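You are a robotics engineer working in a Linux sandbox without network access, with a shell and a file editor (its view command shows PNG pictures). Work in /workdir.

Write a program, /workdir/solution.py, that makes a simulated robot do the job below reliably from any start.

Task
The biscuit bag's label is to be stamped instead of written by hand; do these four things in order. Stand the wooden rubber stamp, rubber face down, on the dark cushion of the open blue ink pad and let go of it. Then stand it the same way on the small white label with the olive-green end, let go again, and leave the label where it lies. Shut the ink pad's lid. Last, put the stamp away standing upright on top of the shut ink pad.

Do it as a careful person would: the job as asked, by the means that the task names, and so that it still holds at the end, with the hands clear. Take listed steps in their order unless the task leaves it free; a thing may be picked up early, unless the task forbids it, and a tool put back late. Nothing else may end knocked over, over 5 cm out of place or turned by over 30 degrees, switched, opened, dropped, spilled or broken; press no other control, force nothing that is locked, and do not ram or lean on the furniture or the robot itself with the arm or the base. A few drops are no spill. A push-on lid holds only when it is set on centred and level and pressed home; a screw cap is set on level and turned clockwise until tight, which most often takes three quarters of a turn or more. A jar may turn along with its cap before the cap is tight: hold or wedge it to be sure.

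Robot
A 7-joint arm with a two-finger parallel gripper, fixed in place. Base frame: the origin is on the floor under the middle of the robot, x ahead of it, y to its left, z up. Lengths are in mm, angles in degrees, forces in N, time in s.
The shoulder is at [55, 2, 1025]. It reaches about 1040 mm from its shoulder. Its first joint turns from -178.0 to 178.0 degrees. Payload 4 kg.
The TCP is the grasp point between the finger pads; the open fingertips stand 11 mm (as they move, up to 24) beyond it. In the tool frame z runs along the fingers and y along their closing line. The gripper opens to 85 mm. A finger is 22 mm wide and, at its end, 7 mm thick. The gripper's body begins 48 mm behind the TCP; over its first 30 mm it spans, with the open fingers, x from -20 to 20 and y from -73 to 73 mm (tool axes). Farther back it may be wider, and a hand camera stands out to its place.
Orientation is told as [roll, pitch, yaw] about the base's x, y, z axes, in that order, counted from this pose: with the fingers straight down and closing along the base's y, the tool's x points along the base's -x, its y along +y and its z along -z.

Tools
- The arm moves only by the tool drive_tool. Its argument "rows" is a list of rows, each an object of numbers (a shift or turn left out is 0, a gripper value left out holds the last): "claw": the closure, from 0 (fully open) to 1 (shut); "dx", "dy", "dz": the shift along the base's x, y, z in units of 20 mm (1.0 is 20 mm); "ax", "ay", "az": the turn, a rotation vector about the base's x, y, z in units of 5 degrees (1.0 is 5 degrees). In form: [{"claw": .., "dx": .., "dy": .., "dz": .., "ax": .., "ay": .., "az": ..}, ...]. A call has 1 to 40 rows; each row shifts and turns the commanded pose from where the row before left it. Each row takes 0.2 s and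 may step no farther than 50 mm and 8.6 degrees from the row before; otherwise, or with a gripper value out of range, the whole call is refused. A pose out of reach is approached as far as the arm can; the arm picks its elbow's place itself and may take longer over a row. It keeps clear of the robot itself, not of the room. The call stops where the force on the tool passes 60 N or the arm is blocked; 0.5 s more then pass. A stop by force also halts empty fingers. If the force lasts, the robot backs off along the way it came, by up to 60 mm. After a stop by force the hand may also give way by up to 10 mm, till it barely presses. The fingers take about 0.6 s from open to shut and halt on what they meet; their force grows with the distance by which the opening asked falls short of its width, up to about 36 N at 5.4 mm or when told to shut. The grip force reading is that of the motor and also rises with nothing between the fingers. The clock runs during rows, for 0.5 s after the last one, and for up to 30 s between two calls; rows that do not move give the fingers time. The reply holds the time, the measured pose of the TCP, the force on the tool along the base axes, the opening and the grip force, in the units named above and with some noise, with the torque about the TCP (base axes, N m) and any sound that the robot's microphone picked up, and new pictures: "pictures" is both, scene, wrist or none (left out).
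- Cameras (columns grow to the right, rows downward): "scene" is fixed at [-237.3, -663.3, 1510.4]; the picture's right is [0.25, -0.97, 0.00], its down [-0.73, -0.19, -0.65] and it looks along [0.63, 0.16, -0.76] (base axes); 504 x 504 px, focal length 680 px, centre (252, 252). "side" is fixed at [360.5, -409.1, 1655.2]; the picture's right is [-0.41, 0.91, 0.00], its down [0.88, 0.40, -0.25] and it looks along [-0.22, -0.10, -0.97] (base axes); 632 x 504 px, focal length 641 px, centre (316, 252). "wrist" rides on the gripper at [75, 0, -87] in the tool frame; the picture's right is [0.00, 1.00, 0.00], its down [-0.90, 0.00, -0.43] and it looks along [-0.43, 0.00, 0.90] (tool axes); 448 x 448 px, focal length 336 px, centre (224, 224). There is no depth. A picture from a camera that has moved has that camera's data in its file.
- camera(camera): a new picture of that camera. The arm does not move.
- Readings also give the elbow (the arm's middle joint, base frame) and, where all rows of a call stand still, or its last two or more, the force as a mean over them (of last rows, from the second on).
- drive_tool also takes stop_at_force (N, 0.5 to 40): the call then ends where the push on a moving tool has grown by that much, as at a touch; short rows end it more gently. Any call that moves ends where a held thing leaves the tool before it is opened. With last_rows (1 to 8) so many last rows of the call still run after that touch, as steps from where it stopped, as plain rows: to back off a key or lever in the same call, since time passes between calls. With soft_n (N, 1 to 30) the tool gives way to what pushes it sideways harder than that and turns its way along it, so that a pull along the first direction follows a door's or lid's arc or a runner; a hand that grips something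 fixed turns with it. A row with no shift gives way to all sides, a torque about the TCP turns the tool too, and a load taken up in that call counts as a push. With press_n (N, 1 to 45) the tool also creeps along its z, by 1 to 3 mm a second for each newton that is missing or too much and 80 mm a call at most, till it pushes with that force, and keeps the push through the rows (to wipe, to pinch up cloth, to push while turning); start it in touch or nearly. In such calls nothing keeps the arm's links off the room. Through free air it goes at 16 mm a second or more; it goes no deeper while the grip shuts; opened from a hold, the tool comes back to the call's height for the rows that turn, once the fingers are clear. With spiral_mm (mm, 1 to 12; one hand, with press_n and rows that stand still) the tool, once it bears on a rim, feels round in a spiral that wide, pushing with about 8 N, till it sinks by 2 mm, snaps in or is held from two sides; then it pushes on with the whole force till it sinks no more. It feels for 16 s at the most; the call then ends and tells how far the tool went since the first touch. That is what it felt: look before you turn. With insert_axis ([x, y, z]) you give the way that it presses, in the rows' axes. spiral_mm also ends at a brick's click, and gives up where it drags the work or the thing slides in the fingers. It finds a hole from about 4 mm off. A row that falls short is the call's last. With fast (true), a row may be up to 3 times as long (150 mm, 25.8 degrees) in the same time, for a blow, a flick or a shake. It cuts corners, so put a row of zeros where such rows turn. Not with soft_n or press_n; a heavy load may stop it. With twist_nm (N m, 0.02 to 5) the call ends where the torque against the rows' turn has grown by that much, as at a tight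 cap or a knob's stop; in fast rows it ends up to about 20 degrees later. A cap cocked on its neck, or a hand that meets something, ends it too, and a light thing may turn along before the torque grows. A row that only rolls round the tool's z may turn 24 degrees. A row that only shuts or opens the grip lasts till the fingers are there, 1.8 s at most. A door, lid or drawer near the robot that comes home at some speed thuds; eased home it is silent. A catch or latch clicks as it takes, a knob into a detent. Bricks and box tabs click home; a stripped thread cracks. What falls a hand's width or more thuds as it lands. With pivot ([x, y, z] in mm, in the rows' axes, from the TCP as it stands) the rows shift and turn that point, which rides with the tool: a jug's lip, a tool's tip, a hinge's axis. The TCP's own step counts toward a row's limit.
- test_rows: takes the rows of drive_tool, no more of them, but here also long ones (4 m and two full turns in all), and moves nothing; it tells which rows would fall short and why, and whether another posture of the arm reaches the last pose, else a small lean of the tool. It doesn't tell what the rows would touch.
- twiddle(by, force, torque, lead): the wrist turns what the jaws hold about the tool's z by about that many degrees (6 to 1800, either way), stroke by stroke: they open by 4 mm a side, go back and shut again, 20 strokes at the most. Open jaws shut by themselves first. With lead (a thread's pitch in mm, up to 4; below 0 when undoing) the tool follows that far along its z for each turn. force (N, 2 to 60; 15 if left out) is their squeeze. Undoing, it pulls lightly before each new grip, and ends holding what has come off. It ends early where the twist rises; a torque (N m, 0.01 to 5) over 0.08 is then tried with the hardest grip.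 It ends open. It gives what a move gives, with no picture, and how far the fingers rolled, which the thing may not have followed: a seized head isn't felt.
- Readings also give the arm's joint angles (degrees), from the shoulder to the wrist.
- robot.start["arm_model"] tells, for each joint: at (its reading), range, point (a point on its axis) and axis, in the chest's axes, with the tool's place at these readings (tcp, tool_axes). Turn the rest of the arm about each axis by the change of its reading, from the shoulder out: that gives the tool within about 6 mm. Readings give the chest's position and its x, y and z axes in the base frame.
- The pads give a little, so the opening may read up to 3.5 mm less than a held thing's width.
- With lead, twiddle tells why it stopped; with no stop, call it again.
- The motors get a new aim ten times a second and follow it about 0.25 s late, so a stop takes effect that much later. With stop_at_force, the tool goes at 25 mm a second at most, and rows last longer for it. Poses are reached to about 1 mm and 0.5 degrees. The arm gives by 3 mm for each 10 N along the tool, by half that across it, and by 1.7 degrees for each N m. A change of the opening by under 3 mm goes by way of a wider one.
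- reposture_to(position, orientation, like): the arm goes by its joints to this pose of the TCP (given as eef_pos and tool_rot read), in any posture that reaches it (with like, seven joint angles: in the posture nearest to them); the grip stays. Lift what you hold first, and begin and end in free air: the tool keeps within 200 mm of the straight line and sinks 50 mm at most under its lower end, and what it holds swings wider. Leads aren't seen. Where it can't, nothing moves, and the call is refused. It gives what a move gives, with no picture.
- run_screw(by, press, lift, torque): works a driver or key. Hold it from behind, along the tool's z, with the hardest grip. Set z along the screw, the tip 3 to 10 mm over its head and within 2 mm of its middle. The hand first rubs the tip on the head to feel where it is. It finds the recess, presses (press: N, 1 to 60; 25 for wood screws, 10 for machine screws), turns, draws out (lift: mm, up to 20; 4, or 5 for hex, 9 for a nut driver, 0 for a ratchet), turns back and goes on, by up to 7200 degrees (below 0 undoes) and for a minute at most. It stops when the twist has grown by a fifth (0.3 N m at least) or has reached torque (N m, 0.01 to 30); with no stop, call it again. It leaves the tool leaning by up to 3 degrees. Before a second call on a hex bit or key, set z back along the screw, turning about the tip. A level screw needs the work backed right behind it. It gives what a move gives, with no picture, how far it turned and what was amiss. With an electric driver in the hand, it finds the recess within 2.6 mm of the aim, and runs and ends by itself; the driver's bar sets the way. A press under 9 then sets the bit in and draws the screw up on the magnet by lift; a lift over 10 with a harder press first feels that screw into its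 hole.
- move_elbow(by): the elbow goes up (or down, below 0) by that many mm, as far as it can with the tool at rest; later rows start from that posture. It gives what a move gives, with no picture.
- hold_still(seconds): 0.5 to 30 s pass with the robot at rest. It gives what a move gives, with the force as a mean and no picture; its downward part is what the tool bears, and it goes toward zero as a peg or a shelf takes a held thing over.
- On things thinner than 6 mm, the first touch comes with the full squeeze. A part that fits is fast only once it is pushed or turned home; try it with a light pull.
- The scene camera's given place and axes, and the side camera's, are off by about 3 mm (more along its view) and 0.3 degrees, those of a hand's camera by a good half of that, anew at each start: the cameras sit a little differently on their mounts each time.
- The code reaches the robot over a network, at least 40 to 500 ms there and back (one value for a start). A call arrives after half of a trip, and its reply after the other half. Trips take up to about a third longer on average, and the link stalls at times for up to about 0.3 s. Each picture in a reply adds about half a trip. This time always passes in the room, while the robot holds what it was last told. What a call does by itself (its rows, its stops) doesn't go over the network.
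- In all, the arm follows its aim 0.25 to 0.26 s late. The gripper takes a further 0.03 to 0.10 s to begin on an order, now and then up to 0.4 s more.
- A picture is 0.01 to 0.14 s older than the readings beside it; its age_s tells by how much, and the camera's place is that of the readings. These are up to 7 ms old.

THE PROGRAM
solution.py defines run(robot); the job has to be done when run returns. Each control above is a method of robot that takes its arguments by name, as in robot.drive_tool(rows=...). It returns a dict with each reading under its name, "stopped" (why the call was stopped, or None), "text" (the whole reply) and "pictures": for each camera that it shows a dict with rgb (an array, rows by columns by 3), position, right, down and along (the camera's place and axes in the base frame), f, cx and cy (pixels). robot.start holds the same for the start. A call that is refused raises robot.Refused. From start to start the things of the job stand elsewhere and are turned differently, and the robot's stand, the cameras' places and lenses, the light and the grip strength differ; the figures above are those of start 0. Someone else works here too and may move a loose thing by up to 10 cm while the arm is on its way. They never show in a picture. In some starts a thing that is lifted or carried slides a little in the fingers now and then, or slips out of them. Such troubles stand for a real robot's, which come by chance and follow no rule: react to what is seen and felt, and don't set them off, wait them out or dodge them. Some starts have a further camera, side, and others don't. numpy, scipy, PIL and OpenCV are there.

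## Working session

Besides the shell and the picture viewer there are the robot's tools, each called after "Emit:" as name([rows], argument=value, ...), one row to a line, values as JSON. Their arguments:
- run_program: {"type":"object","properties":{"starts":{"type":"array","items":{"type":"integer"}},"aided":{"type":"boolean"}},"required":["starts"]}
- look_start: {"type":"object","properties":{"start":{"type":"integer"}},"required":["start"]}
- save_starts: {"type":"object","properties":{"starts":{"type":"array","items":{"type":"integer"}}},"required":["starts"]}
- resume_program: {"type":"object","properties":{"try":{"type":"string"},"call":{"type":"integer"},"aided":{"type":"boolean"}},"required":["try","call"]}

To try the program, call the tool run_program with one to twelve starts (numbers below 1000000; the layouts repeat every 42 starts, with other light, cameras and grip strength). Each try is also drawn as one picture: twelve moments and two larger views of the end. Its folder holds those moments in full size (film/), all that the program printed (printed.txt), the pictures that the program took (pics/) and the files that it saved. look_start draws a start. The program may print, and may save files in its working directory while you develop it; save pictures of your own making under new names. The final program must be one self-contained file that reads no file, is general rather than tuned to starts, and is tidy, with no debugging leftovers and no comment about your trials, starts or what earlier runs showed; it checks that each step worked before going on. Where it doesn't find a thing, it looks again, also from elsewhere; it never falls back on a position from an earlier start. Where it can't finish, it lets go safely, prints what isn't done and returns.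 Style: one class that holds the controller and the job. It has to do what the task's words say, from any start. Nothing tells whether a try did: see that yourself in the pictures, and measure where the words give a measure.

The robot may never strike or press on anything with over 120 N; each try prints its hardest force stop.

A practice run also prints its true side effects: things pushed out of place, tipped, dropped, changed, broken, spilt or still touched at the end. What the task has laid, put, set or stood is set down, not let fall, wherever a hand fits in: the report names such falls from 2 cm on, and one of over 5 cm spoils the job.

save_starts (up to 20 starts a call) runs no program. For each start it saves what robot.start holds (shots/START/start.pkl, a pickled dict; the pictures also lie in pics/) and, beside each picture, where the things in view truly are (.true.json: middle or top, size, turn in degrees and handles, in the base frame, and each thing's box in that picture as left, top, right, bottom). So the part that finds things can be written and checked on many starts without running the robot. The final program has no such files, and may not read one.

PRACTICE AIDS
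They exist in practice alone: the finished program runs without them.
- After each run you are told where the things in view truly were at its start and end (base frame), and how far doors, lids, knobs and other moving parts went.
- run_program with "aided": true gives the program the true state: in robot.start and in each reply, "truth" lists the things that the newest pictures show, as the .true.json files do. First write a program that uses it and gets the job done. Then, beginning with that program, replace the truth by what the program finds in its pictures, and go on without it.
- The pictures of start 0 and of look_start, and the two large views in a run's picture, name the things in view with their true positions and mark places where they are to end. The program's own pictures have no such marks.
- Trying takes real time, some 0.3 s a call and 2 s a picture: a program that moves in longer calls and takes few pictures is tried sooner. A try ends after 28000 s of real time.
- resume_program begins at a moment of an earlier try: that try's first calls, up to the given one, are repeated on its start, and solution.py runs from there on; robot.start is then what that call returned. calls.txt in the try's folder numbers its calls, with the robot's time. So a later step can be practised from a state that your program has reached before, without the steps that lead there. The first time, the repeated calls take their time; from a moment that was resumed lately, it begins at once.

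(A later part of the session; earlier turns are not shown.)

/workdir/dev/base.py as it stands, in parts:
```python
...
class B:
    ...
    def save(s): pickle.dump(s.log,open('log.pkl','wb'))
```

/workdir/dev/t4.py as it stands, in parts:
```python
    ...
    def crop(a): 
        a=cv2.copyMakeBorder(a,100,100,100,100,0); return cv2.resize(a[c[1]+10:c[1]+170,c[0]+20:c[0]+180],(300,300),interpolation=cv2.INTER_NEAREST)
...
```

View /workdir/runs/036_start4212/film.png

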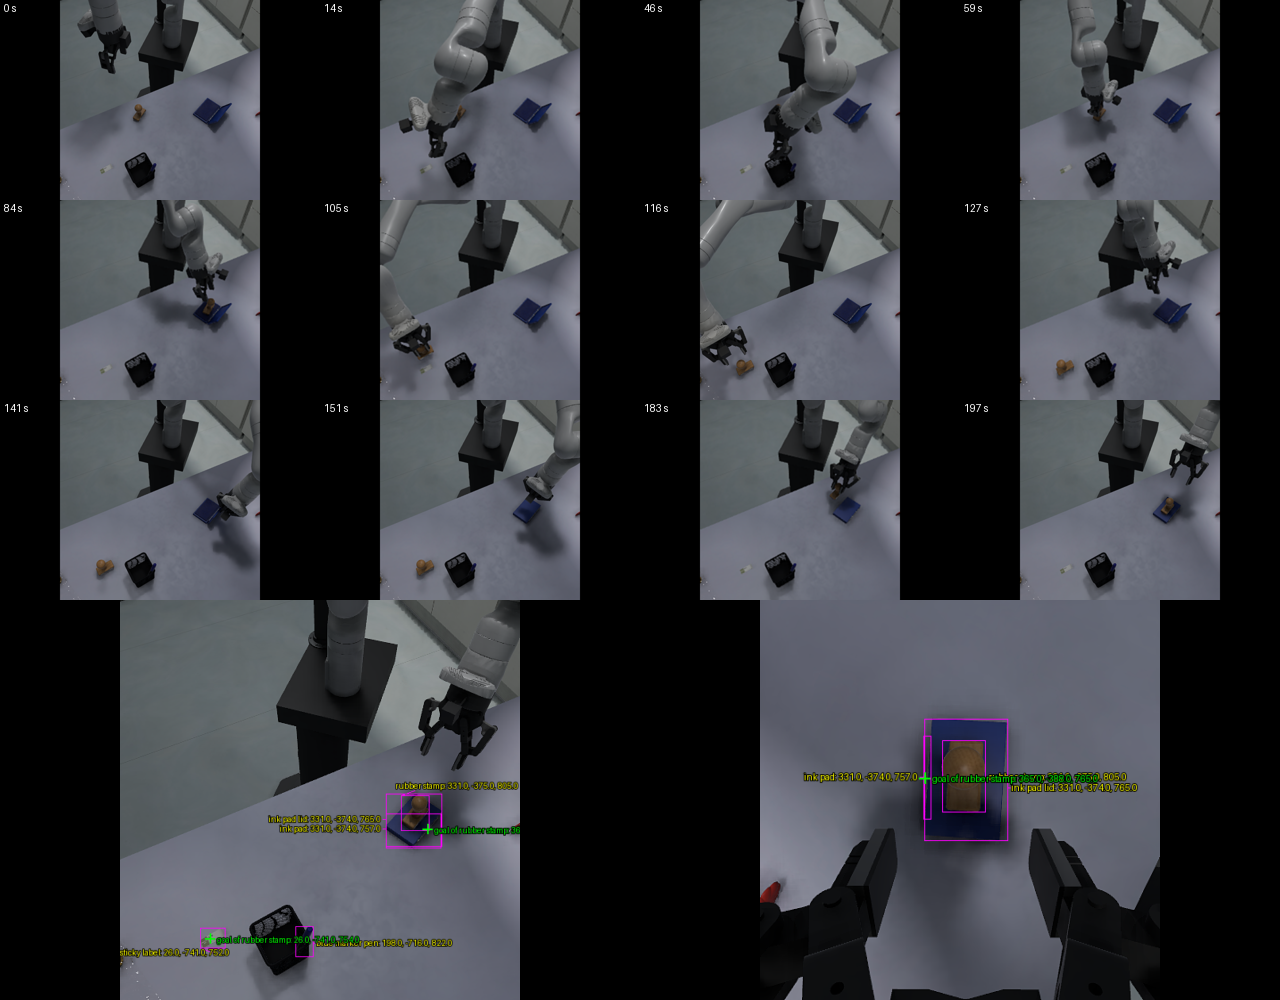

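Emit:
run_program(starts=[4213,4214,4215,4216,4217,4218,4219,4220,4221,4222,4223,4227])

```text
start 4213: the program ran to its end; ended at 218 s after 83 calls; force stops 0; side effects: none; picture: runs/037_start4213/film.png
truly, at the start (base frame, mm): rubber stamp middle [10.0, -544.0, 789.0], turned -78.0 degrees; ink pad middle [141.0, -507.0, 757.0], turned 6.0 degrees; sticky label middle [70.0, -733.0, 752.0], turned -112.0 degrees; ink pad lid middle [135.0, -450.0, 788.0], turned to 115.1 degrees (shut 0.0, open 180.0)
truly, at the end (base frame, mm): rubber stamp middle [147.0, -601.0, 805.0], turned -164.0 degrees; ink pad middle [148.0, -601.0, 757.0], turned 5.0 degrees; sticky label middle [70.0, -733.0, 752.0], turned -112.0 degrees; ink pad lid middle [148.0, -601.0, 765.0], turned to -0.0 degrees (shut 0.0, open 180.0); backing paper middle [70.0, -733.0, 750.0], turned -112.0 degrees; blue marker pen middle [62.0, -852.0, 822.0], turned -102.0 degrees; mesh pen holder middle [24.0, -853.0, 796.0], turned -131.0 degrees; blue marker cap middle [51.0, -863.0, 768.0], turned -102.0 degrees
truly, parts that move: ink pad lid turns from 0 (shut) to 180 (open) degrees: 115.1 at the start, -0 to 116.6 on the way, -0 at the end
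Done: find the ink pad, the label and the stamp.
The stamp has left the fingers.
Done: stand the stamp on the cushion.
Done: stand the stamp on the label.
Done: shut the lid.
Done: stand the stamp on the shut ink pad.

start 4214: the program ran to its end; ended at 205 s after 75 calls; force stops 0; side effects: none; picture: runs/037_start4214/film.png
truly, at the start (base frame, mm): rubber stamp middle [16.0, -489.0, 789.0], turned 169.0 degrees; ink pad middle [284.0, -442.0, 757.0], turned -125.0 degrees; sticky label middle [93.0, -691.0, 752.0], turned 57.0 degrees; ink pad lid middle [331.0, -475.0, 788.0], turned to 115.1 degrees (shut 0.0, open 180.0); backing paper middle [93.0, -691.0, 750.0], turned 57.0 degrees; kitchen scale tare button middle [553.0, -498.0, 769.0], slid to -0.0 (shut 0.0, open 2.0); blue marker pen middle [58.0, -749.0, 822.0], turned -102.0 degrees; tongs middle [584.0, -265.0, 765.0], turned -129.0 degrees; mesh pen holder middle [20.0, -750.0, 796.0], turned -131.0 degrees
truly, at the end (base frame, mm): rubber stamp middle [281.0, -441.0, 805.0], turned -126.0 degrees; ink pad middle [282.0, -440.0, 757.0], turned -125.0 degrees; sticky label middle [93.0, -691.0, 752.0], turned 57.0 degrees; ink pad lid middle [282.0, -440.0, 765.0], turned to -0.0 degrees (shut 0.0, open 180.0); backing paper middle [93.0, -691.0, 750.0], turned 57.0 degrees; blue marker pen middle [58.0, -749.0, 822.0], turned -102.0 degrees; tongs middle [584.0, -265.0, 765.0], turned -129.0 degrees; kitchen scale middle [654.0, -513.0, 759.0], turned -131.0 degrees; blue marker cap middle [47.0, -760.0, 768.0], turned -102.0 degrees; mesh pen holder middle [20.0, -750.0, 796.0], turned -131.0 degrees
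truly, parts that move: ink pad lid turns from 0 (shut) to 180 (open) degrees: 115.1 at the start, -0 to 115.2 on the way, -0 at the end; kitchen scale tare button slides from 0 (shut) to 2 (open) mm: -0 at the start, -0 to -0 on the way, -0 at the end
Done: find the ink pad, the label and the stamp.
Done: stand the stamp on the cushion.
Done: stand the stamp on the label.
Done: shut the lid.
The stamp has left the fingers.
Done: stand the stamp on the shut ink pad.

start 4215: the program ran to its end; ended at 172 s after 60 calls; force stops 0; side effects: none; picture: runs/037_start4215/film.png
truly, at the start (base frame, mm): rubber stamp middle [18.0, -541.0, 789.0], turned 144.0 degrees; ink pad middle [243.0, -541.0, 757.0], turned 70.0 degrees; sticky label middle [68.0, -670.0, 752.0], turned 168.0 degrees; ink pad lid middle [189.0, -521.0, 788.0], turned to 115.1 degrees (shut 0.0, open 180.0); tongs middle [619.0, -300.0, 765.0], turned -129.0 degrees; pillow biscuit middle [731.0, -348.0, 759.0], turned -20.0 degrees; pillow biscuit middle [748.0, -331.0, 759.0], turned -72.0 degrees; pillow biscuit middle [747.0, -366.0, 759.0], turned -52.0 degrees; pillow biscuit middle [764.0, -307.0, 759.0], turned -46.0 degrees; pillow biscuit middle [765.0, -344.0, 759.0], turned -10.0 degrees; pillow biscuit middle [781.0, -292.0, 759.0], turned -15.0 degrees; pillow biscuit dish middle [774.0, -336.0, 764.0], turned -130.0 degrees; pillow biscuit middle [781.0, -328.0, 759.0], turned -13.0 degrees; pillow biscuit middle [771.0, -384.0, 759.0], turned -85.0 degrees; pillow biscuit middle [783.0, -362.0, 759.0], turned 30.0 degrees; pillow biscuit middle [798.0, -308.0, 759.0], turned -87.0 degrees
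truly, at the end (base frame, mm): rubber stamp middle [245.0, -543.0, 805.0], turned 70.0 degrees; ink pad middle [246.0, -543.0, 757.0], turned 70.0 degrees; sticky label middle [68.0, -670.0, 752.0], turned 168.0 degrees; ink pad lid middle [246.0, -543.0, 765.0], turned to -0.0 degrees (shut 0.0, open 180.0); blue marker pen middle [191.0, -723.0, 822.0], turned -102.0 degrees; mesh pen holder middle [153.0, -724.0, 796.0], turned -131.0 degrees; blue marker cap middle [180.0, -734.0, 768.0], turned -102.0 degrees; backing paper middle [68.0, -670.0, 750.0], turned 168.0 degrees
truly, parts that move: ink pad lid turns from 0 (shut) to 180 (open) degrees: 115.1 at the start, -0 to 115.2 on the way, -0 at the end
Done: find the ink pad, the label and the stamp.
Done: stand the stamp on the cushion.
Done: stand the stamp on the label.
Done: shut the lid.
Done: stand the stamp on the shut ink pad.

start 4216: the program ran to its end; ended at 361 s after 117 calls; force stops 0; side effects: none; picture: runs/037_start4216/film.png
truly, at the start (base frame, mm): rubber stamp middle [335.0, -377.0, 789.0], turned 13.0 degrees; ink pad middle [792.0, -128.0, 757.0], turned 4.0 degrees; sticky label middle [507.0, -486.0, 752.0], turned -80.0 degrees; ink pad lid middle [787.0, -71.0, 788.0], turned to 115.1 degrees (shut 0.0, open 180.0); tongs middle [650.0, 225.0, 765.0], turned -84.0 degrees; pillow biscuit middle [763.0, 270.0, 759.0], turned 25.0 degrees; pillow biscuit middle [763.0, 295.0, 759.0], turned -27.0 degrees; kitchen scale tare button middle [793.0, 39.0, 769.0], slid to -0.0 (shut 0.0, open 2.0); pillow biscuit middle [758.0, 323.0, 759.0], turned -1.0 degrees
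truly, at the end (base frame, mm): rubber stamp middle [792.0, -131.0, 805.0], turned -7.0 degrees; ink pad middle [793.0, -131.0, 757.0], turned 4.0 degrees; sticky label middle [507.0, -486.0, 752.0], turned -80.0 degrees; ink pad lid middle [793.0, -131.0, 765.0], turned to -0.0 degrees (shut 0.0, open 180.0); kitchen scale tare button middle [793.0, 39.0, 769.0], slid to -0.0 (shut 0.0, open 2.0); blue marker pen middle [646.0, -419.0, 822.0], turned -57.0 degrees; kitchen scale middle [875.0, 100.0, 759.0], turned -86.0 degrees; blue marker cap middle [646.0, -434.0, 768.0], turned -57.0 degrees; mesh pen holder middle [620.0, -446.0, 796.0], turned -86.0 degrees; tongs middle [650.0, 225.0, 765.0], turned -84.0 degrees
truly, parts that move: ink pad lid turns from 0 (shut) to 180 (open) degrees: 115.1 at the start, -0 to 115.3 on the way, -0 at the end; kitchen scale tare button slides from 0 (shut) to 2 (open) mm: -0 at the start, -0 to -0 on the way, -0 at the end
Done: find the ink pad, the label and the stamp.
Done: stand the stamp on the cushion.
The stamp has left the fingers.
Done: stand the stamp on the label.
Done: shut the lid.
The stamp has left the fingers.
Done: stand the stamp on the shut ink pad.

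start 4217: the program ran to its end; ended at 199 s after 60 calls; force stops 0; side effects: none; picture: runs/037_start4217/film.png
truly, at the start (base frame, mm): rubber stamp middle [127.0, -489.0, 789.0], turned -18.0 degrees; ink pad middle [279.0, -375.0, 757.0], turned 86.0 degrees; sticky label middle [29.0, -719.0, 752.0], turned -42.0 degrees; ink pad lid middle [222.0, -370.0, 788.0], turned to 115.1 degrees (shut 0.0, open 180.0); tongs middle [619.0, -229.0, 765.0], turned -129.0 degrees; kitchen scale tare button middle [589.0, -462.0, 769.0], slid to -0.0 (shut 0.0, open 2.0); pillow biscuit middle [731.0, -277.0, 759.0], turned -20.0 degrees; blue marker pen middle [192.0, -652.0, 822.0], turned -102.0 degrees
truly, at the end (base frame, mm): rubber stamp middle [286.0, -377.0, 805.0], turned 88.0 degrees; ink pad middle [285.0, -376.0, 757.0], turned 86.0 degrees; sticky label middle [29.0, -719.0, 752.0], turned -42.0 degrees; ink pad lid middle [285.0, -376.0, 765.0], turned to -0.0 degrees (shut 0.0, open 180.0); blue marker pen middle [192.0, -652.0, 822.0], turned -102.0 degrees; mesh pen holder middle [154.0, -653.0, 796.0], turned -131.0 degrees; blue marker cap middle [181.0, -663.0, 768.0], turned -102.0 degrees; kitchen scale tare button middle [589.0, -462.0, 769.0], slid to -0.0 (shut 0.0, open 2.0); tongs middle [619.0, -229.0, 765.0], turned -129.0 degrees; kitchen scale middle [690.0, -477.0, 759.0], turned -131.0 degrees; backing paper middle [29.0, -719.0, 750.0], turned -42.0 degrees
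truly, parts that move: ink pad lid turns from 0 (shut) to 180 (open) degrees: 115.1 at the start, -0 to 115.2 on the way, -0 at the end; kitchen scale tare button slides from 0 (shut) to 2 (open) mm: -0 at the start, -0 to -0 on the way, -0 at the end
Done: find the ink pad, the label and the stamp.
Done: stand the stamp on the cushion.
Done: stand the stamp on the label.
Done: shut the lid.
Done: stand the stamp on the shut ink pad.

start 4218: the program ran to its end; ended at 205 s after 61 calls; force stops 0; side effects: none; picture: runs/037_start4218/film.png
truly, at the start (base frame, mm): rubber stamp middle [387.0, -310.0, 789.0], turned 101.0 degrees; ink pad middle [752.0, -294.0, 757.0], turned -172.0 degrees; sticky label middle [487.0, -548.0, 752.0], turned 24.0 degrees; ink pad lid middle [760.0, -351.0, 788.0], turned to 115.1 degrees (shut 0.0, open 180.0); blue marker pen middle [596.0, -547.0, 822.0], turned -57.0 degrees; backing paper middle [487.0, -548.0, 750.0], turned 24.0 degrees; mesh pen holder middle [570.0, -575.0, 796.0], turned -86.0 degrees
truly, at the end (base frame, mm): rubber stamp middle [753.0, -289.0, 805.0], turned -171.0 degrees; ink pad middle [753.0, -290.0, 757.0], turned -172.0 degrees; sticky label middle [487.0, -548.0, 752.0], turned 24.0 degrees; ink pad lid middle [753.0, -290.0, 765.0], turned to -0.0 degrees (shut 0.0, open 180.0); blue marker pen middle [596.0, -547.0, 822.0], turned -57.0 degrees; mesh pen holder middle [570.0, -575.0, 796.0], turned -86.0 degrees; kitchen scale tare button middle [743.0, 39.0, 769.0], slid to -0.0 (shut 0.0, open 2.0); kitchen scale middle [825.0, 100.0, 759.0], turned -86.0 degrees
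truly, parts that move: ink pad lid turns from 0 (shut) to 180 (open) degrees: 115.1 at the start, -0 to 116.5 on the way, -0 at the end; kitchen scale tare button slides from 0 (shut) to 2 (open) mm: -0 at the start, -0 to -0 on the way, -0 at the end
Done: find the ink pad, the label and the stamp.
Done: stand the stamp on the cushion.
Done: stand the stamp on the label.
Done: shut the lid.
Done: stand the stamp on the shut ink pad.

start 4219: the program ran to its end; ended at 150 s after 57 calls; force stops 0; side effects: none; picture: runs/037_start4219/film.png
truly, at the start (base frame, mm): rubber stamp middle [59.0, -494.0, 789.0], turned 34.0 degrees; ink pad middle [324.0, -535.0, 757.0], turned -101.0 degrees; sticky label middle [69.0, -590.0, 752.0], turned 80.0 degrees; ink pad lid middle [381.0, -546.0, 788.0], turned to 115.1 degrees (shut 0.0, open 180.0); tongs middle [619.0, -229.0, 765.0], turned -129.0 degrees; kitchen scale tare button middle [589.0, -462.0, 769.0], slid to -0.0 (shut 0.0, open 2.0); kitchen scale middle [690.0, -477.0, 759.0], turned -131.0 degrees; pillow biscuit middle [747.0, -295.0, 759.0], turned -52.0 degrees; pillow biscuit middle [748.0, -260.0, 759.0], turned -72.0 degrees
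truly, at the end (base frame, mm): rubber stamp middle [322.0, -534.0, 805.0], turned 79.0 degrees; ink pad middle [323.0, -535.0, 757.0], turned -101.0 degrees; sticky label middle [69.0, -590.0, 752.0], turned 80.0 degrees; ink pad lid middle [323.0, -535.0, 765.0], turned to -0.0 degrees (shut 0.0, open 180.0); backing paper middle [69.0, -590.0, 750.0], turned 80.0 degrees; kitchen scale tare button middle [589.0, -462.0, 769.0], slid to -0.0 (shut 0.0, open 2.0); blue marker pen middle [61.0, -783.0, 822.0], turned -102.0 degrees; kitchen scale middle [690.0, -477.0, 759.0], turned -131.0 degrees; mesh pen holder middle [23.0, -783.0, 796.0], turned -131.0 degrees
truly, parts that move: ink pad lid turns from 0 (shut) to 180 (open) degrees: 115.1 at the start, -0 to 115.2 on the way, -0 at the end; kitchen scale tare button slides from 0 (shut) to 2 (open) mm: -0 at the start, -0 to -0 on the way, -0 at the end
Done: find the ink pad, the label and the stamp.
Done: stand the stamp on the cushion.
Done: stand the stamp on the label.
Done: shut the lid.
Done: stand the stamp on the shut ink pad.

start 4220: the program ran to its end; ended at 181 s after 60 calls; force stops 0; side effects: none; picture: runs/037_start4220/film.png
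truly, at the start (base frame, mm): rubber stamp middle [64.0, -591.0, 789.0], turned 128.0 degrees; ink pad middle [129.0, -460.0, 757.0], turned 121.0 degrees; sticky label middle [115.0, -676.0, 752.0], turned 144.0 degrees; ink pad lid middle [80.0, -490.0, 788.0], turned to 115.1 degrees (shut 0.0, open 180.0); tongs middle [655.0, -335.0, 765.0], turned -129.0 degrees; kitchen scale tare button middle [624.0, -568.0, 769.0], slid to -0.0 (shut 0.0, open 2.0); pillow biscuit middle [766.0, -383.0, 759.0], turned -20.0 degrees; pillow biscuit middle [784.0, -366.0, 759.0], turned -72.0 degrees; pillow biscuit middle [782.0, -401.0, 759.0], turned -52.0 degrees; pillow biscuit middle [800.0, -343.0, 759.0], turned -46.0 degrees; pillow biscuit middle [800.0, -380.0, 759.0], turned -10.0 degrees; pillow biscuit dish middle [810.0, -371.0, 764.0], turned -130.0 degrees; pillow biscuit middle [816.0, -327.0, 759.0], turned -15.0 degrees; pillow biscuit middle [806.0, -419.0, 759.0], turned -85.0 degrees; pillow biscuit middle [816.0, -363.0, 759.0], turned -13.0 degrees; kitchen scale middle [725.0, -583.0, 759.0], turned -131.0 degrees
truly, at the end (base frame, mm): rubber stamp middle [133.0, -458.0, 805.0], turned 122.0 degrees; ink pad middle [133.0, -458.0, 757.0], turned 121.0 degrees; sticky label middle [115.0, -676.0, 752.0], turned 144.0 degrees; ink pad lid middle [133.0, -458.0, 765.0], turned to -0.0 degrees (shut 0.0, open 180.0); backing paper middle [115.0, -676.0, 750.0], turned 144.0 degrees; blue marker pen middle [214.0, -771.0, 822.0], turned -102.0 degrees; mesh pen holder middle [176.0, -772.0, 796.0], turned -131.0 degrees; blue marker cap middle [203.0, -782.0, 768.0], turned -102.0 degrees
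truly, parts that move: ink pad lid turns from 0 (shut) to 180 (open) degrees: 115.1 at the start, -0 to 115.2 on the way, -0 at the end; kitchen scale tare button slides from 0 (shut) to 2 (open) mm: -0 at the start, -0 to -0 on the way, -0 at the end
Done: find the ink pad, the label and the stamp.
Done: stand the stamp on the cushion.
Done: stand the stamp on the label.
Done: shut the lid.
Done: stand the stamp on the shut ink pad.

start 4221: the program ran to its end; ended at 172 s after 60 calls; force stops 0; side effects: none; picture: runs/037_start4221/film.png
truly, at the start (base frame, mm): rubber stamp middle [134.0, -549.0, 789.0], turned 73.0 degrees; ink pad middle [281.0, -685.0, 757.0], turned 63.0 degrees; sticky label middle [94.0, -745.0, 752.0], turned -115.0 degrees; ink pad lid middle [229.0, -659.0, 788.0], turned to 115.1 degrees (shut 0.0, open 180.0); backing paper middle [94.0, -745.0, 750.0], turned -115.0 degrees
truly, at the end (base frame, mm): rubber stamp middle [286.0, -687.0, 805.0], turned 63.0 degrees; ink pad middle [285.0, -687.0, 757.0], turned 63.0 degrees; sticky label middle [94.0, -745.0, 752.0], turned -115.0 degrees; ink pad lid middle [285.0, -687.0, 765.0], turned to -0.0 degrees (shut 0.0, open 180.0); blue marker pen middle [179.0, -806.0, 822.0], turned -102.0 degrees; mesh pen holder middle [141.0, -807.0, 796.0], turned -131.0 degrees; backing paper middle [94.0, -745.0, 750.0], turned -115.0 degrees
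truly, parts that move: ink pad lid turns from 0 (shut) to 180 (open) degrees: 115.1 at the start, -0 to 116.6 on the way, -0 at the end
Done: find the ink pad, the label and the stamp.
Done: stand the stamp on the cushion.
Done: stand the stamp on the label.
Done: shut the lid.
Done: stand the stamp on the shut ink pad.

start 4222: the program ran to its end; ended at 238 s after 68 calls; force stops 0; side effects: none; picture: runs/037_start4222/film.png
truly, at the start (base frame, mm): rubber stamp middle [120.0, -560.0, 789.0], turned 102.0 degrees; ink pad middle [460.0, -558.0, 757.0], turned 94.0 degrees; sticky label middle [45.0, -699.0, 752.0], turned -127.0 degrees; ink pad lid middle [402.0, -562.0, 788.0], turned to 115.1 degrees (shut 0.0, open 180.0); tongs middle [655.0, -265.0, 765.0], turned -129.0 degrees; kitchen scale tare button middle [624.0, -498.0, 769.0], slid to -0.0 (shut 0.0, open 2.0); pillow biscuit middle [766.0, -312.0, 759.0], turned -20.0 degrees; pillow biscuit middle [784.0, -295.0, 759.0], turned -72.0 degrees; pillow biscuit middle [782.0, -330.0, 759.0], turned -52.0 degrees; pillow biscuit middle [800.0, -272.0, 759.0], turned -46.0 degrees; pillow biscuit middle [800.0, -309.0, 759.0], turned -10.0 degrees; pillow biscuit dish middle [810.0, -300.0, 764.0], turned -130.0 degrees; pillow biscuit middle [816.0, -256.0, 759.0], turned -15.0 degrees; pillow biscuit middle [816.0, -292.0, 759.0], turned -13.0 degrees; pillow biscuit middle [806.0, -348.0, 759.0], turned -85.0 degrees; pillow biscuit middle [818.0, -326.0, 759.0], turned 30.0 degrees
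truly, at the end (base frame, mm): rubber stamp middle [465.0, -560.0, 805.0], turned -66.0 degrees; ink pad middle [464.0, -558.0, 757.0], turned 93.0 degrees; sticky label middle [45.0, -699.0, 752.0], turned -127.0 degrees; ink pad lid middle [464.0, -558.0, 765.0], turned to -0.0 degrees (shut 0.0, open 180.0); kitchen scale tare button middle [624.0, -498.0, 769.0], slid to -0.0 (shut 0.0, open 2.0); kitchen scale middle [725.0, -513.0, 759.0], turned -131.0 degrees; tongs middle [655.0, -265.0, 765.0], turned -129.0 degrees; chocolate tart middle [861.0, -442.0, 760.0], turned -102.0 degrees; blue marker pen middle [167.0, -747.0, 822.0], turned -102.0 degrees; pillow biscuit dish middle [810.0, -300.0, 764.0], turned -130.0 degrees; chocolate tart middle [888.0, -472.0, 760.0], turned -119.0 degrees; chocolate tart middle [893.0, -413.0, 760.0], turned -64.0 degrees; blue marker cap middle [156.0, -758.0, 768.0], turned -102.0 degrees
truly, parts that move: ink pad lid turns from 0 (shut) to 180 (open) degrees: 115.1 at the start, -0 to 115.2 on the way, -0 at the end; kitchen scale tare button slides from 0 (shut) to 2 (open) mm: -0 at the start, -0 to -0 on the way, -0 at the end
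Done: find the ink pad, the label and the stamp.
Done: stand the stamp on the cushion.
Done: stand the stamp on the label.
Done: shut the lid.
Done: stand the stamp on the shut ink pad.

start 4223: the program ran to its end; ended at 180 s after 60 calls; force stops 0; side effects: none; picture: runs/037_start4223/film.png
truly, at the start (base frame, mm): rubber stamp middle [27.0, -511.0, 789.0], turned -140.0 degrees; ink pad middle [308.0, -652.0, 757.0], turned 158.0 degrees; sticky label middle [83.0, -704.0, 752.0], turned -127.0 degrees; ink pad lid middle [286.0, -705.0, 788.0], turned to 115.1 degrees (shut 0.0, open 180.0); tongs middle [655.0, -335.0, 765.0], turned -129.0 degrees; kitchen scale tare button middle [624.0, -568.0, 769.0], slid to -0.0 (shut 0.0, open 2.0)
truly, at the end (base frame, mm): rubber stamp middle [307.0, -650.0, 805.0], turned -32.0 degrees; ink pad middle [309.0, -651.0, 757.0], turned 158.0 degrees; sticky label middle [83.0, -704.0, 752.0], turned -127.0 degrees; ink pad lid middle [309.0, -651.0, 765.0], turned to -0.0 degrees (shut 0.0, open 180.0); blue marker pen middle [183.0, -802.0, 822.0], turned -102.0 degrees; mesh pen holder middle [144.0, -803.0, 796.0], turned -131.0 degrees; blue marker cap middle [172.0, -813.0, 768.0], turned -102.0 degrees; backing paper middle [83.0, -704.0, 750.0], turned -127.0 degrees
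truly, parts that move: ink pad lid turns from 0 (shut) to 180 (open) degrees: 115.1 at the start, -0 to 115.2 on the way, -0 at the end; kitchen scale tare button slides from 0 (shut) to 2 (open) mm: -0 at the start, -0 to -0 on the way, -0 at the end
Done: find the ink pad, the label and the stamp.
Done: stand the stamp on the cushion.
Done: stand the stamp on the label.
Done: shut the lid.
Done: stand the stamp on the shut ink pad.

start 4227: the program ran to its end; ended at 229 s after 72 calls; force stops 0; side effects: none; picture: runs/037_start4227/film.png
truly, at the start (base frame, mm): rubber stamp middle [146.0, -538.0, 789.0], turned 123.0 degrees; ink pad middle [289.0, -581.0, 757.0], turned 171.0 degrees; sticky label middle [161.0, -793.0, 752.0], turned 172.0 degrees; ink pad lid middle [280.0, -638.0, 788.0], turned to 115.1 degrees (shut 0.0, open 180.0); tongs middle [690.0, -300.0, 765.0], turned -129.0 degrees; pillow biscuit middle [801.0, -348.0, 759.0], turned -20.0 degrees; pillow biscuit middle [819.0, -331.0, 759.0], turned -72.0 degrees; pillow biscuit middle [835.0, -307.0, 759.0], turned -46.0 degrees; kitchen scale tare button middle [659.0, -533.0, 769.0], slid to -0.0 (shut 0.0, open 2.0); pillow biscuit middle [818.0, -366.0, 759.0], turned -52.0 degrees; pillow biscuit middle [835.0, -344.0, 759.0], turned -10.0 degrees; pillow biscuit middle [851.0, -292.0, 759.0], turned -15.0 degrees; pillow biscuit dish middle [845.0, -336.0, 764.0], turned -130.0 degrees; pillow biscuit middle [852.0, -328.0, 759.0], turned -13.0 degrees; pillow biscuit middle [841.0, -384.0, 759.0], turned -85.0 degrees; pillow biscuit middle [869.0, -308.0, 759.0], turned -87.0 degrees
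truly, at the end (base frame, mm): rubber stamp middle [344.0, -564.0, 805.0], turned 159.0 degrees; ink pad middle [346.0, -564.0, 757.0], turned 158.0 degrees; sticky label middle [161.0, -793.0, 752.0], turned 172.0 degrees; ink pad lid middle [346.0, -564.0, 765.0], turned to -0.0 degrees (shut 0.0, open 180.0); blue marker pen middle [258.0, -727.0, 822.0], turned -102.0 degrees; mesh pen holder middle [219.0, -728.0, 796.0], turned -131.0 degrees; blue marker cap middle [247.0, -738.0, 768.0], turned -102.0 degrees; kitchen scale tare button middle [659.0, -533.0, 769.0], slid to -0.0 (shut 0.0, open 2.0); backing paper middle [161.0, -793.0, 750.0], turned 172.0 degrees
truly, parts that move: ink pad lid turns from 0 (shut) to 180 (open) degrees: 115.1 at the start, -0 to 115.3 on the way, -0 at the end; kitchen scale tare button slides from 0 (shut) to 2 (open) mm: -0 at the start, -0 to -0 on the way, -0 at the end
Done: find the ink pad, the label and the stamp.
Done: stand the stamp on the cushion.
Done: stand the stamp on the label.
Done: shut the lid.
Done: stand the stamp on the shut ink pad.
```

View /workdir/runs/037_start4213/film.png

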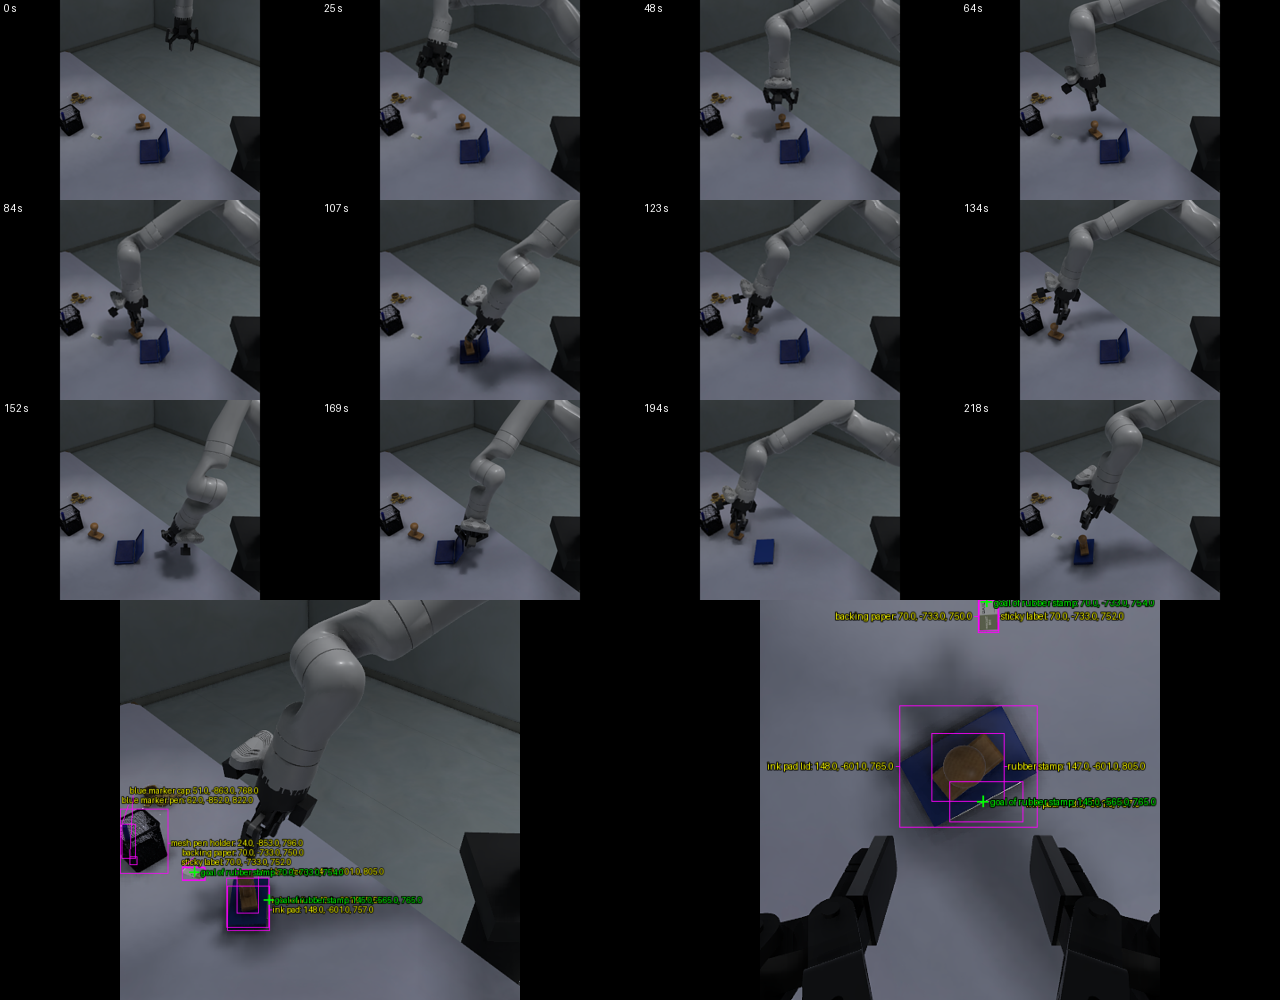

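View /workdir/runs/037_start4227/film.png

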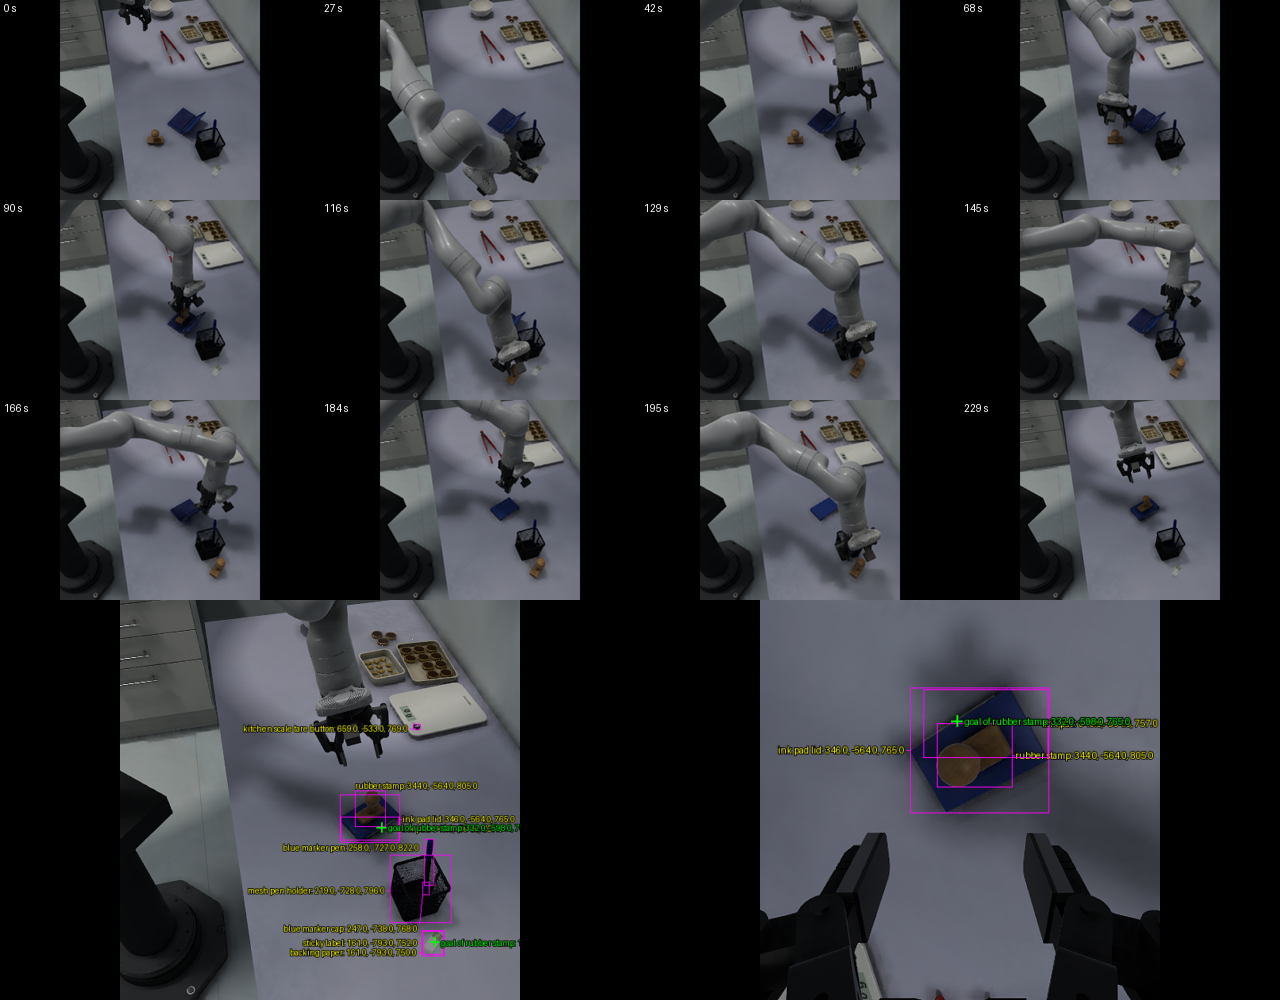

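View /workdir/runs/037_start4216/film.png

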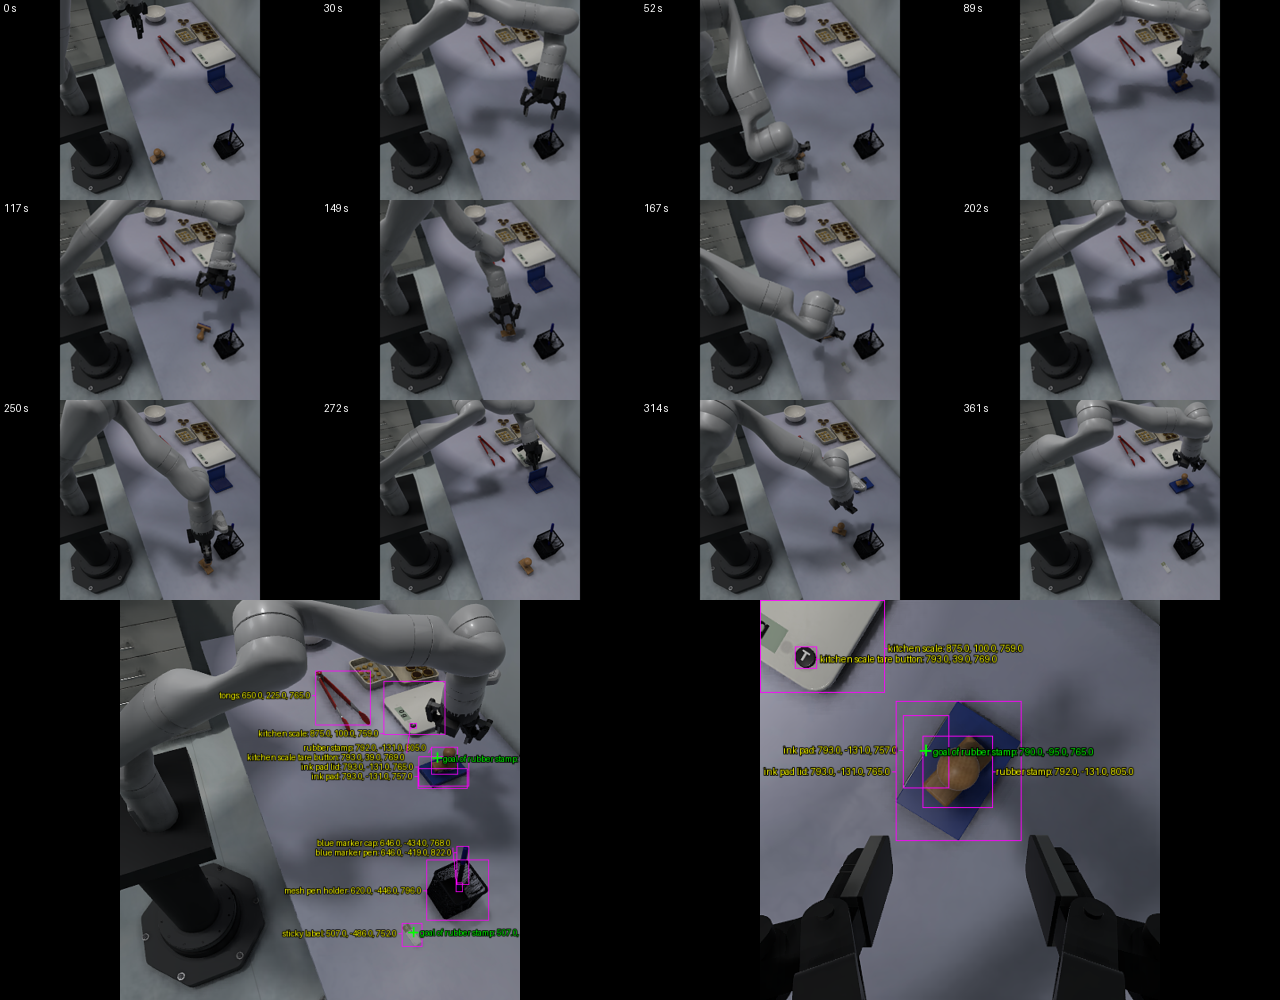

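```bash
cd /workdir; ls runs/037_start4227 runs/037_start4227/pics | head -80; cut -c1-150 runs/037_start4227/calls.txt | head -80
```

```text
runs/037_start4227:
calls.txt
film
film.png
pics
printed.txt
solution.py

runs/037_start4227/pics:
000_scene.json
000_scene.png
000_side.json
000_side.png
000_wrist.json
000_wrist.png
001_wrist.json
001_wrist.png
003_wrist.json
003_wrist.png
004_wrist.json
004_wrist.png
006_wrist.json
006_wrist.png
008_wrist.json
008_wrist.png
010_wrist.json
010_wrist.png
012_wrist.json
012_wrist.png
013_wrist.json
013_wrist.png
015_wrist.json
015_wrist.png
017_wrist.json
017_wrist.png
019_wrist.json
019_wrist.png
024_wrist.json
024_wrist.png
025_wrist.json
025_wrist.png
027_wrist.json
027_wrist.png
031_wrist.json
031_wrist.png
032_wrist.json
032_wrist.png
034_wrist.json
034_wrist.png
039_wrist.json
039_wrist.png
040_wrist.json
040_wrist.png
042_wrist.json
042_wrist.png
043_scene.json
043_scene.png
044_side.json
044_side.png
047_wrist.json
047_wrist.png
049_scene.json
049_scene.png
050_side.json
050_side.png
051_scene.json
051_scene.png
052_side.json
052_side.png
053_wrist.json
053_wrist.png
054_wrist.json
054_wrist.png
056_wrist.json
056_wrist.png
057_scene.json
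057_scene.png
058_side.json
058_side.png
060_scene.json
1 7.0 s drive_tool
2 12.1 s drive_tool
3 18.2 s drive_tool
4 26.6 s drive_tool
5 33.9 s drive_tool
6 42.1 s drive_tool
7 45.6 s drive_tool
8 52.2 s drive_tool
9 60.8 s drive_tool
10 67.4 s drive_tool
11 71.0 s drive_tool
12 72.5 s drive_tool
13 74.0 s drive_tool
14 75.6 s drive_tool
15 77.5 s drive_tool
16 83.4 s drive_tool
17 86.1 s drive_tool
18 89.5 s drive_tool
19 91.5 s drive_tool
20 93.6 s drive_tool
21 98.0 s drive_tool
22 101.9 s drive_tool
23 103.5 s drive_tool
24 105.0 s drive_tool
25 106.6 s drive_tool
26 108.6 s drive_tool
27 115.9 s drive_tool
28 120.0 s drive_tool
29 120.5 s camera
30 120.9 s camera
31 125.0 s drive_tool
32 126.8 s drive_tool
33 128.7 s drive_tool
34 129.6 s camera
35 129.9 s camera
36 130.7 s camera
37 131.1 s camera
38 136.3 s drive_tool
39 144.5 s drive_tool
40 148.9 s drive_tool
41 149.3 s camera
42 149.7 s camera
43 151.8 s drive_tool
44 152.0 s camera
45 152.4 s camera
46 154.4 s move_elbow
47 157.8 s drive_tool
48 165.6 s drive_tool
49 170.1 s drive_tool
50 170.4 s camera
51 170.8 s camera
52 173.4 s drive_tool
53 173.8 s camera
54 174.2 s camera
55 180.7 s drive_tool
56 182.1 s drive_tool
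57 184.0 s drive_tool
58 184.2 s camera
59 184.6 s camera
60 188.3 s drive_tool
61 194.8 s drive_tool
62 198.7 s drive_tool
63 200.2 s drive_tool
64 201.7 s drive_tool
65 203.2 s drive_tool
66 205.1 s drive_tool
67 215.8 s drive_tool
68 218.7 s drive_tool
69 222.2 s drive_tool
70 223.9 s drive_tool
71 226.1 s drive_tool
72 228.8 s drive_tool
```

```bash
cd /workdir; ls runs/037_start4227/pics | grep png | tr '\n' ' '; python - <<'E'
from PIL import Image, ImageDraw
d='runs/037_start4227/pics/'
names=['043_scene','049_scene','051_scene','057_scene','047_wrist','053_wrist','054_wrist','056_wrist']
W=Image.new('RGB',(4*400,800))
for i,n in enumerate(names):
    im=Image.open(d+n+'.png').convert('RGB')
    if 'scene' in n: im=im.crop((200,150,504,454))
    im=im.resize((400,400)); ImageDraw.Draw(im).text((4,4),n,fill=(255,255,0))
    W.paste(im,(i%4*400,i//4*400))
W.save('/tmp/m.png')
E
```

```text
000_scene.png 000_side.png 000_wrist.png 001_wrist.png 003_wrist.png 004_wrist.png 006_wrist.png 008_wrist.png 010_wrist.png 012_wrist.png 013_wrist.png 015_wrist.png 017_wrist.png 019_wrist.png 024_wrist.png 025_wrist.png 027_wrist.png 031_wrist.png 032_wrist.png 034_wrist.png 039_wrist.png 040_wrist.png 042_wrist.png 043_scene.png 044_side.png 047_wrist.png 049_scene.png 050_side.png 051_scene.png 052_side.png 053_wrist.png 054_wrist.png 056_wrist.png 057_scene.png 058_side.png 060_scene.png 061_side.png 063_wrist.png 064_wrist.png 066_wrist.png 067_scene.png 068_side.png 069_wrist.png 070_scene.png 071_side.png 076_scene.png 077_side.png 078_wrist.png 079_wrist.png 081_wrist.png 085_wrist.png 086_wrist.png 088_wrist.png 091_wrist.png 
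```

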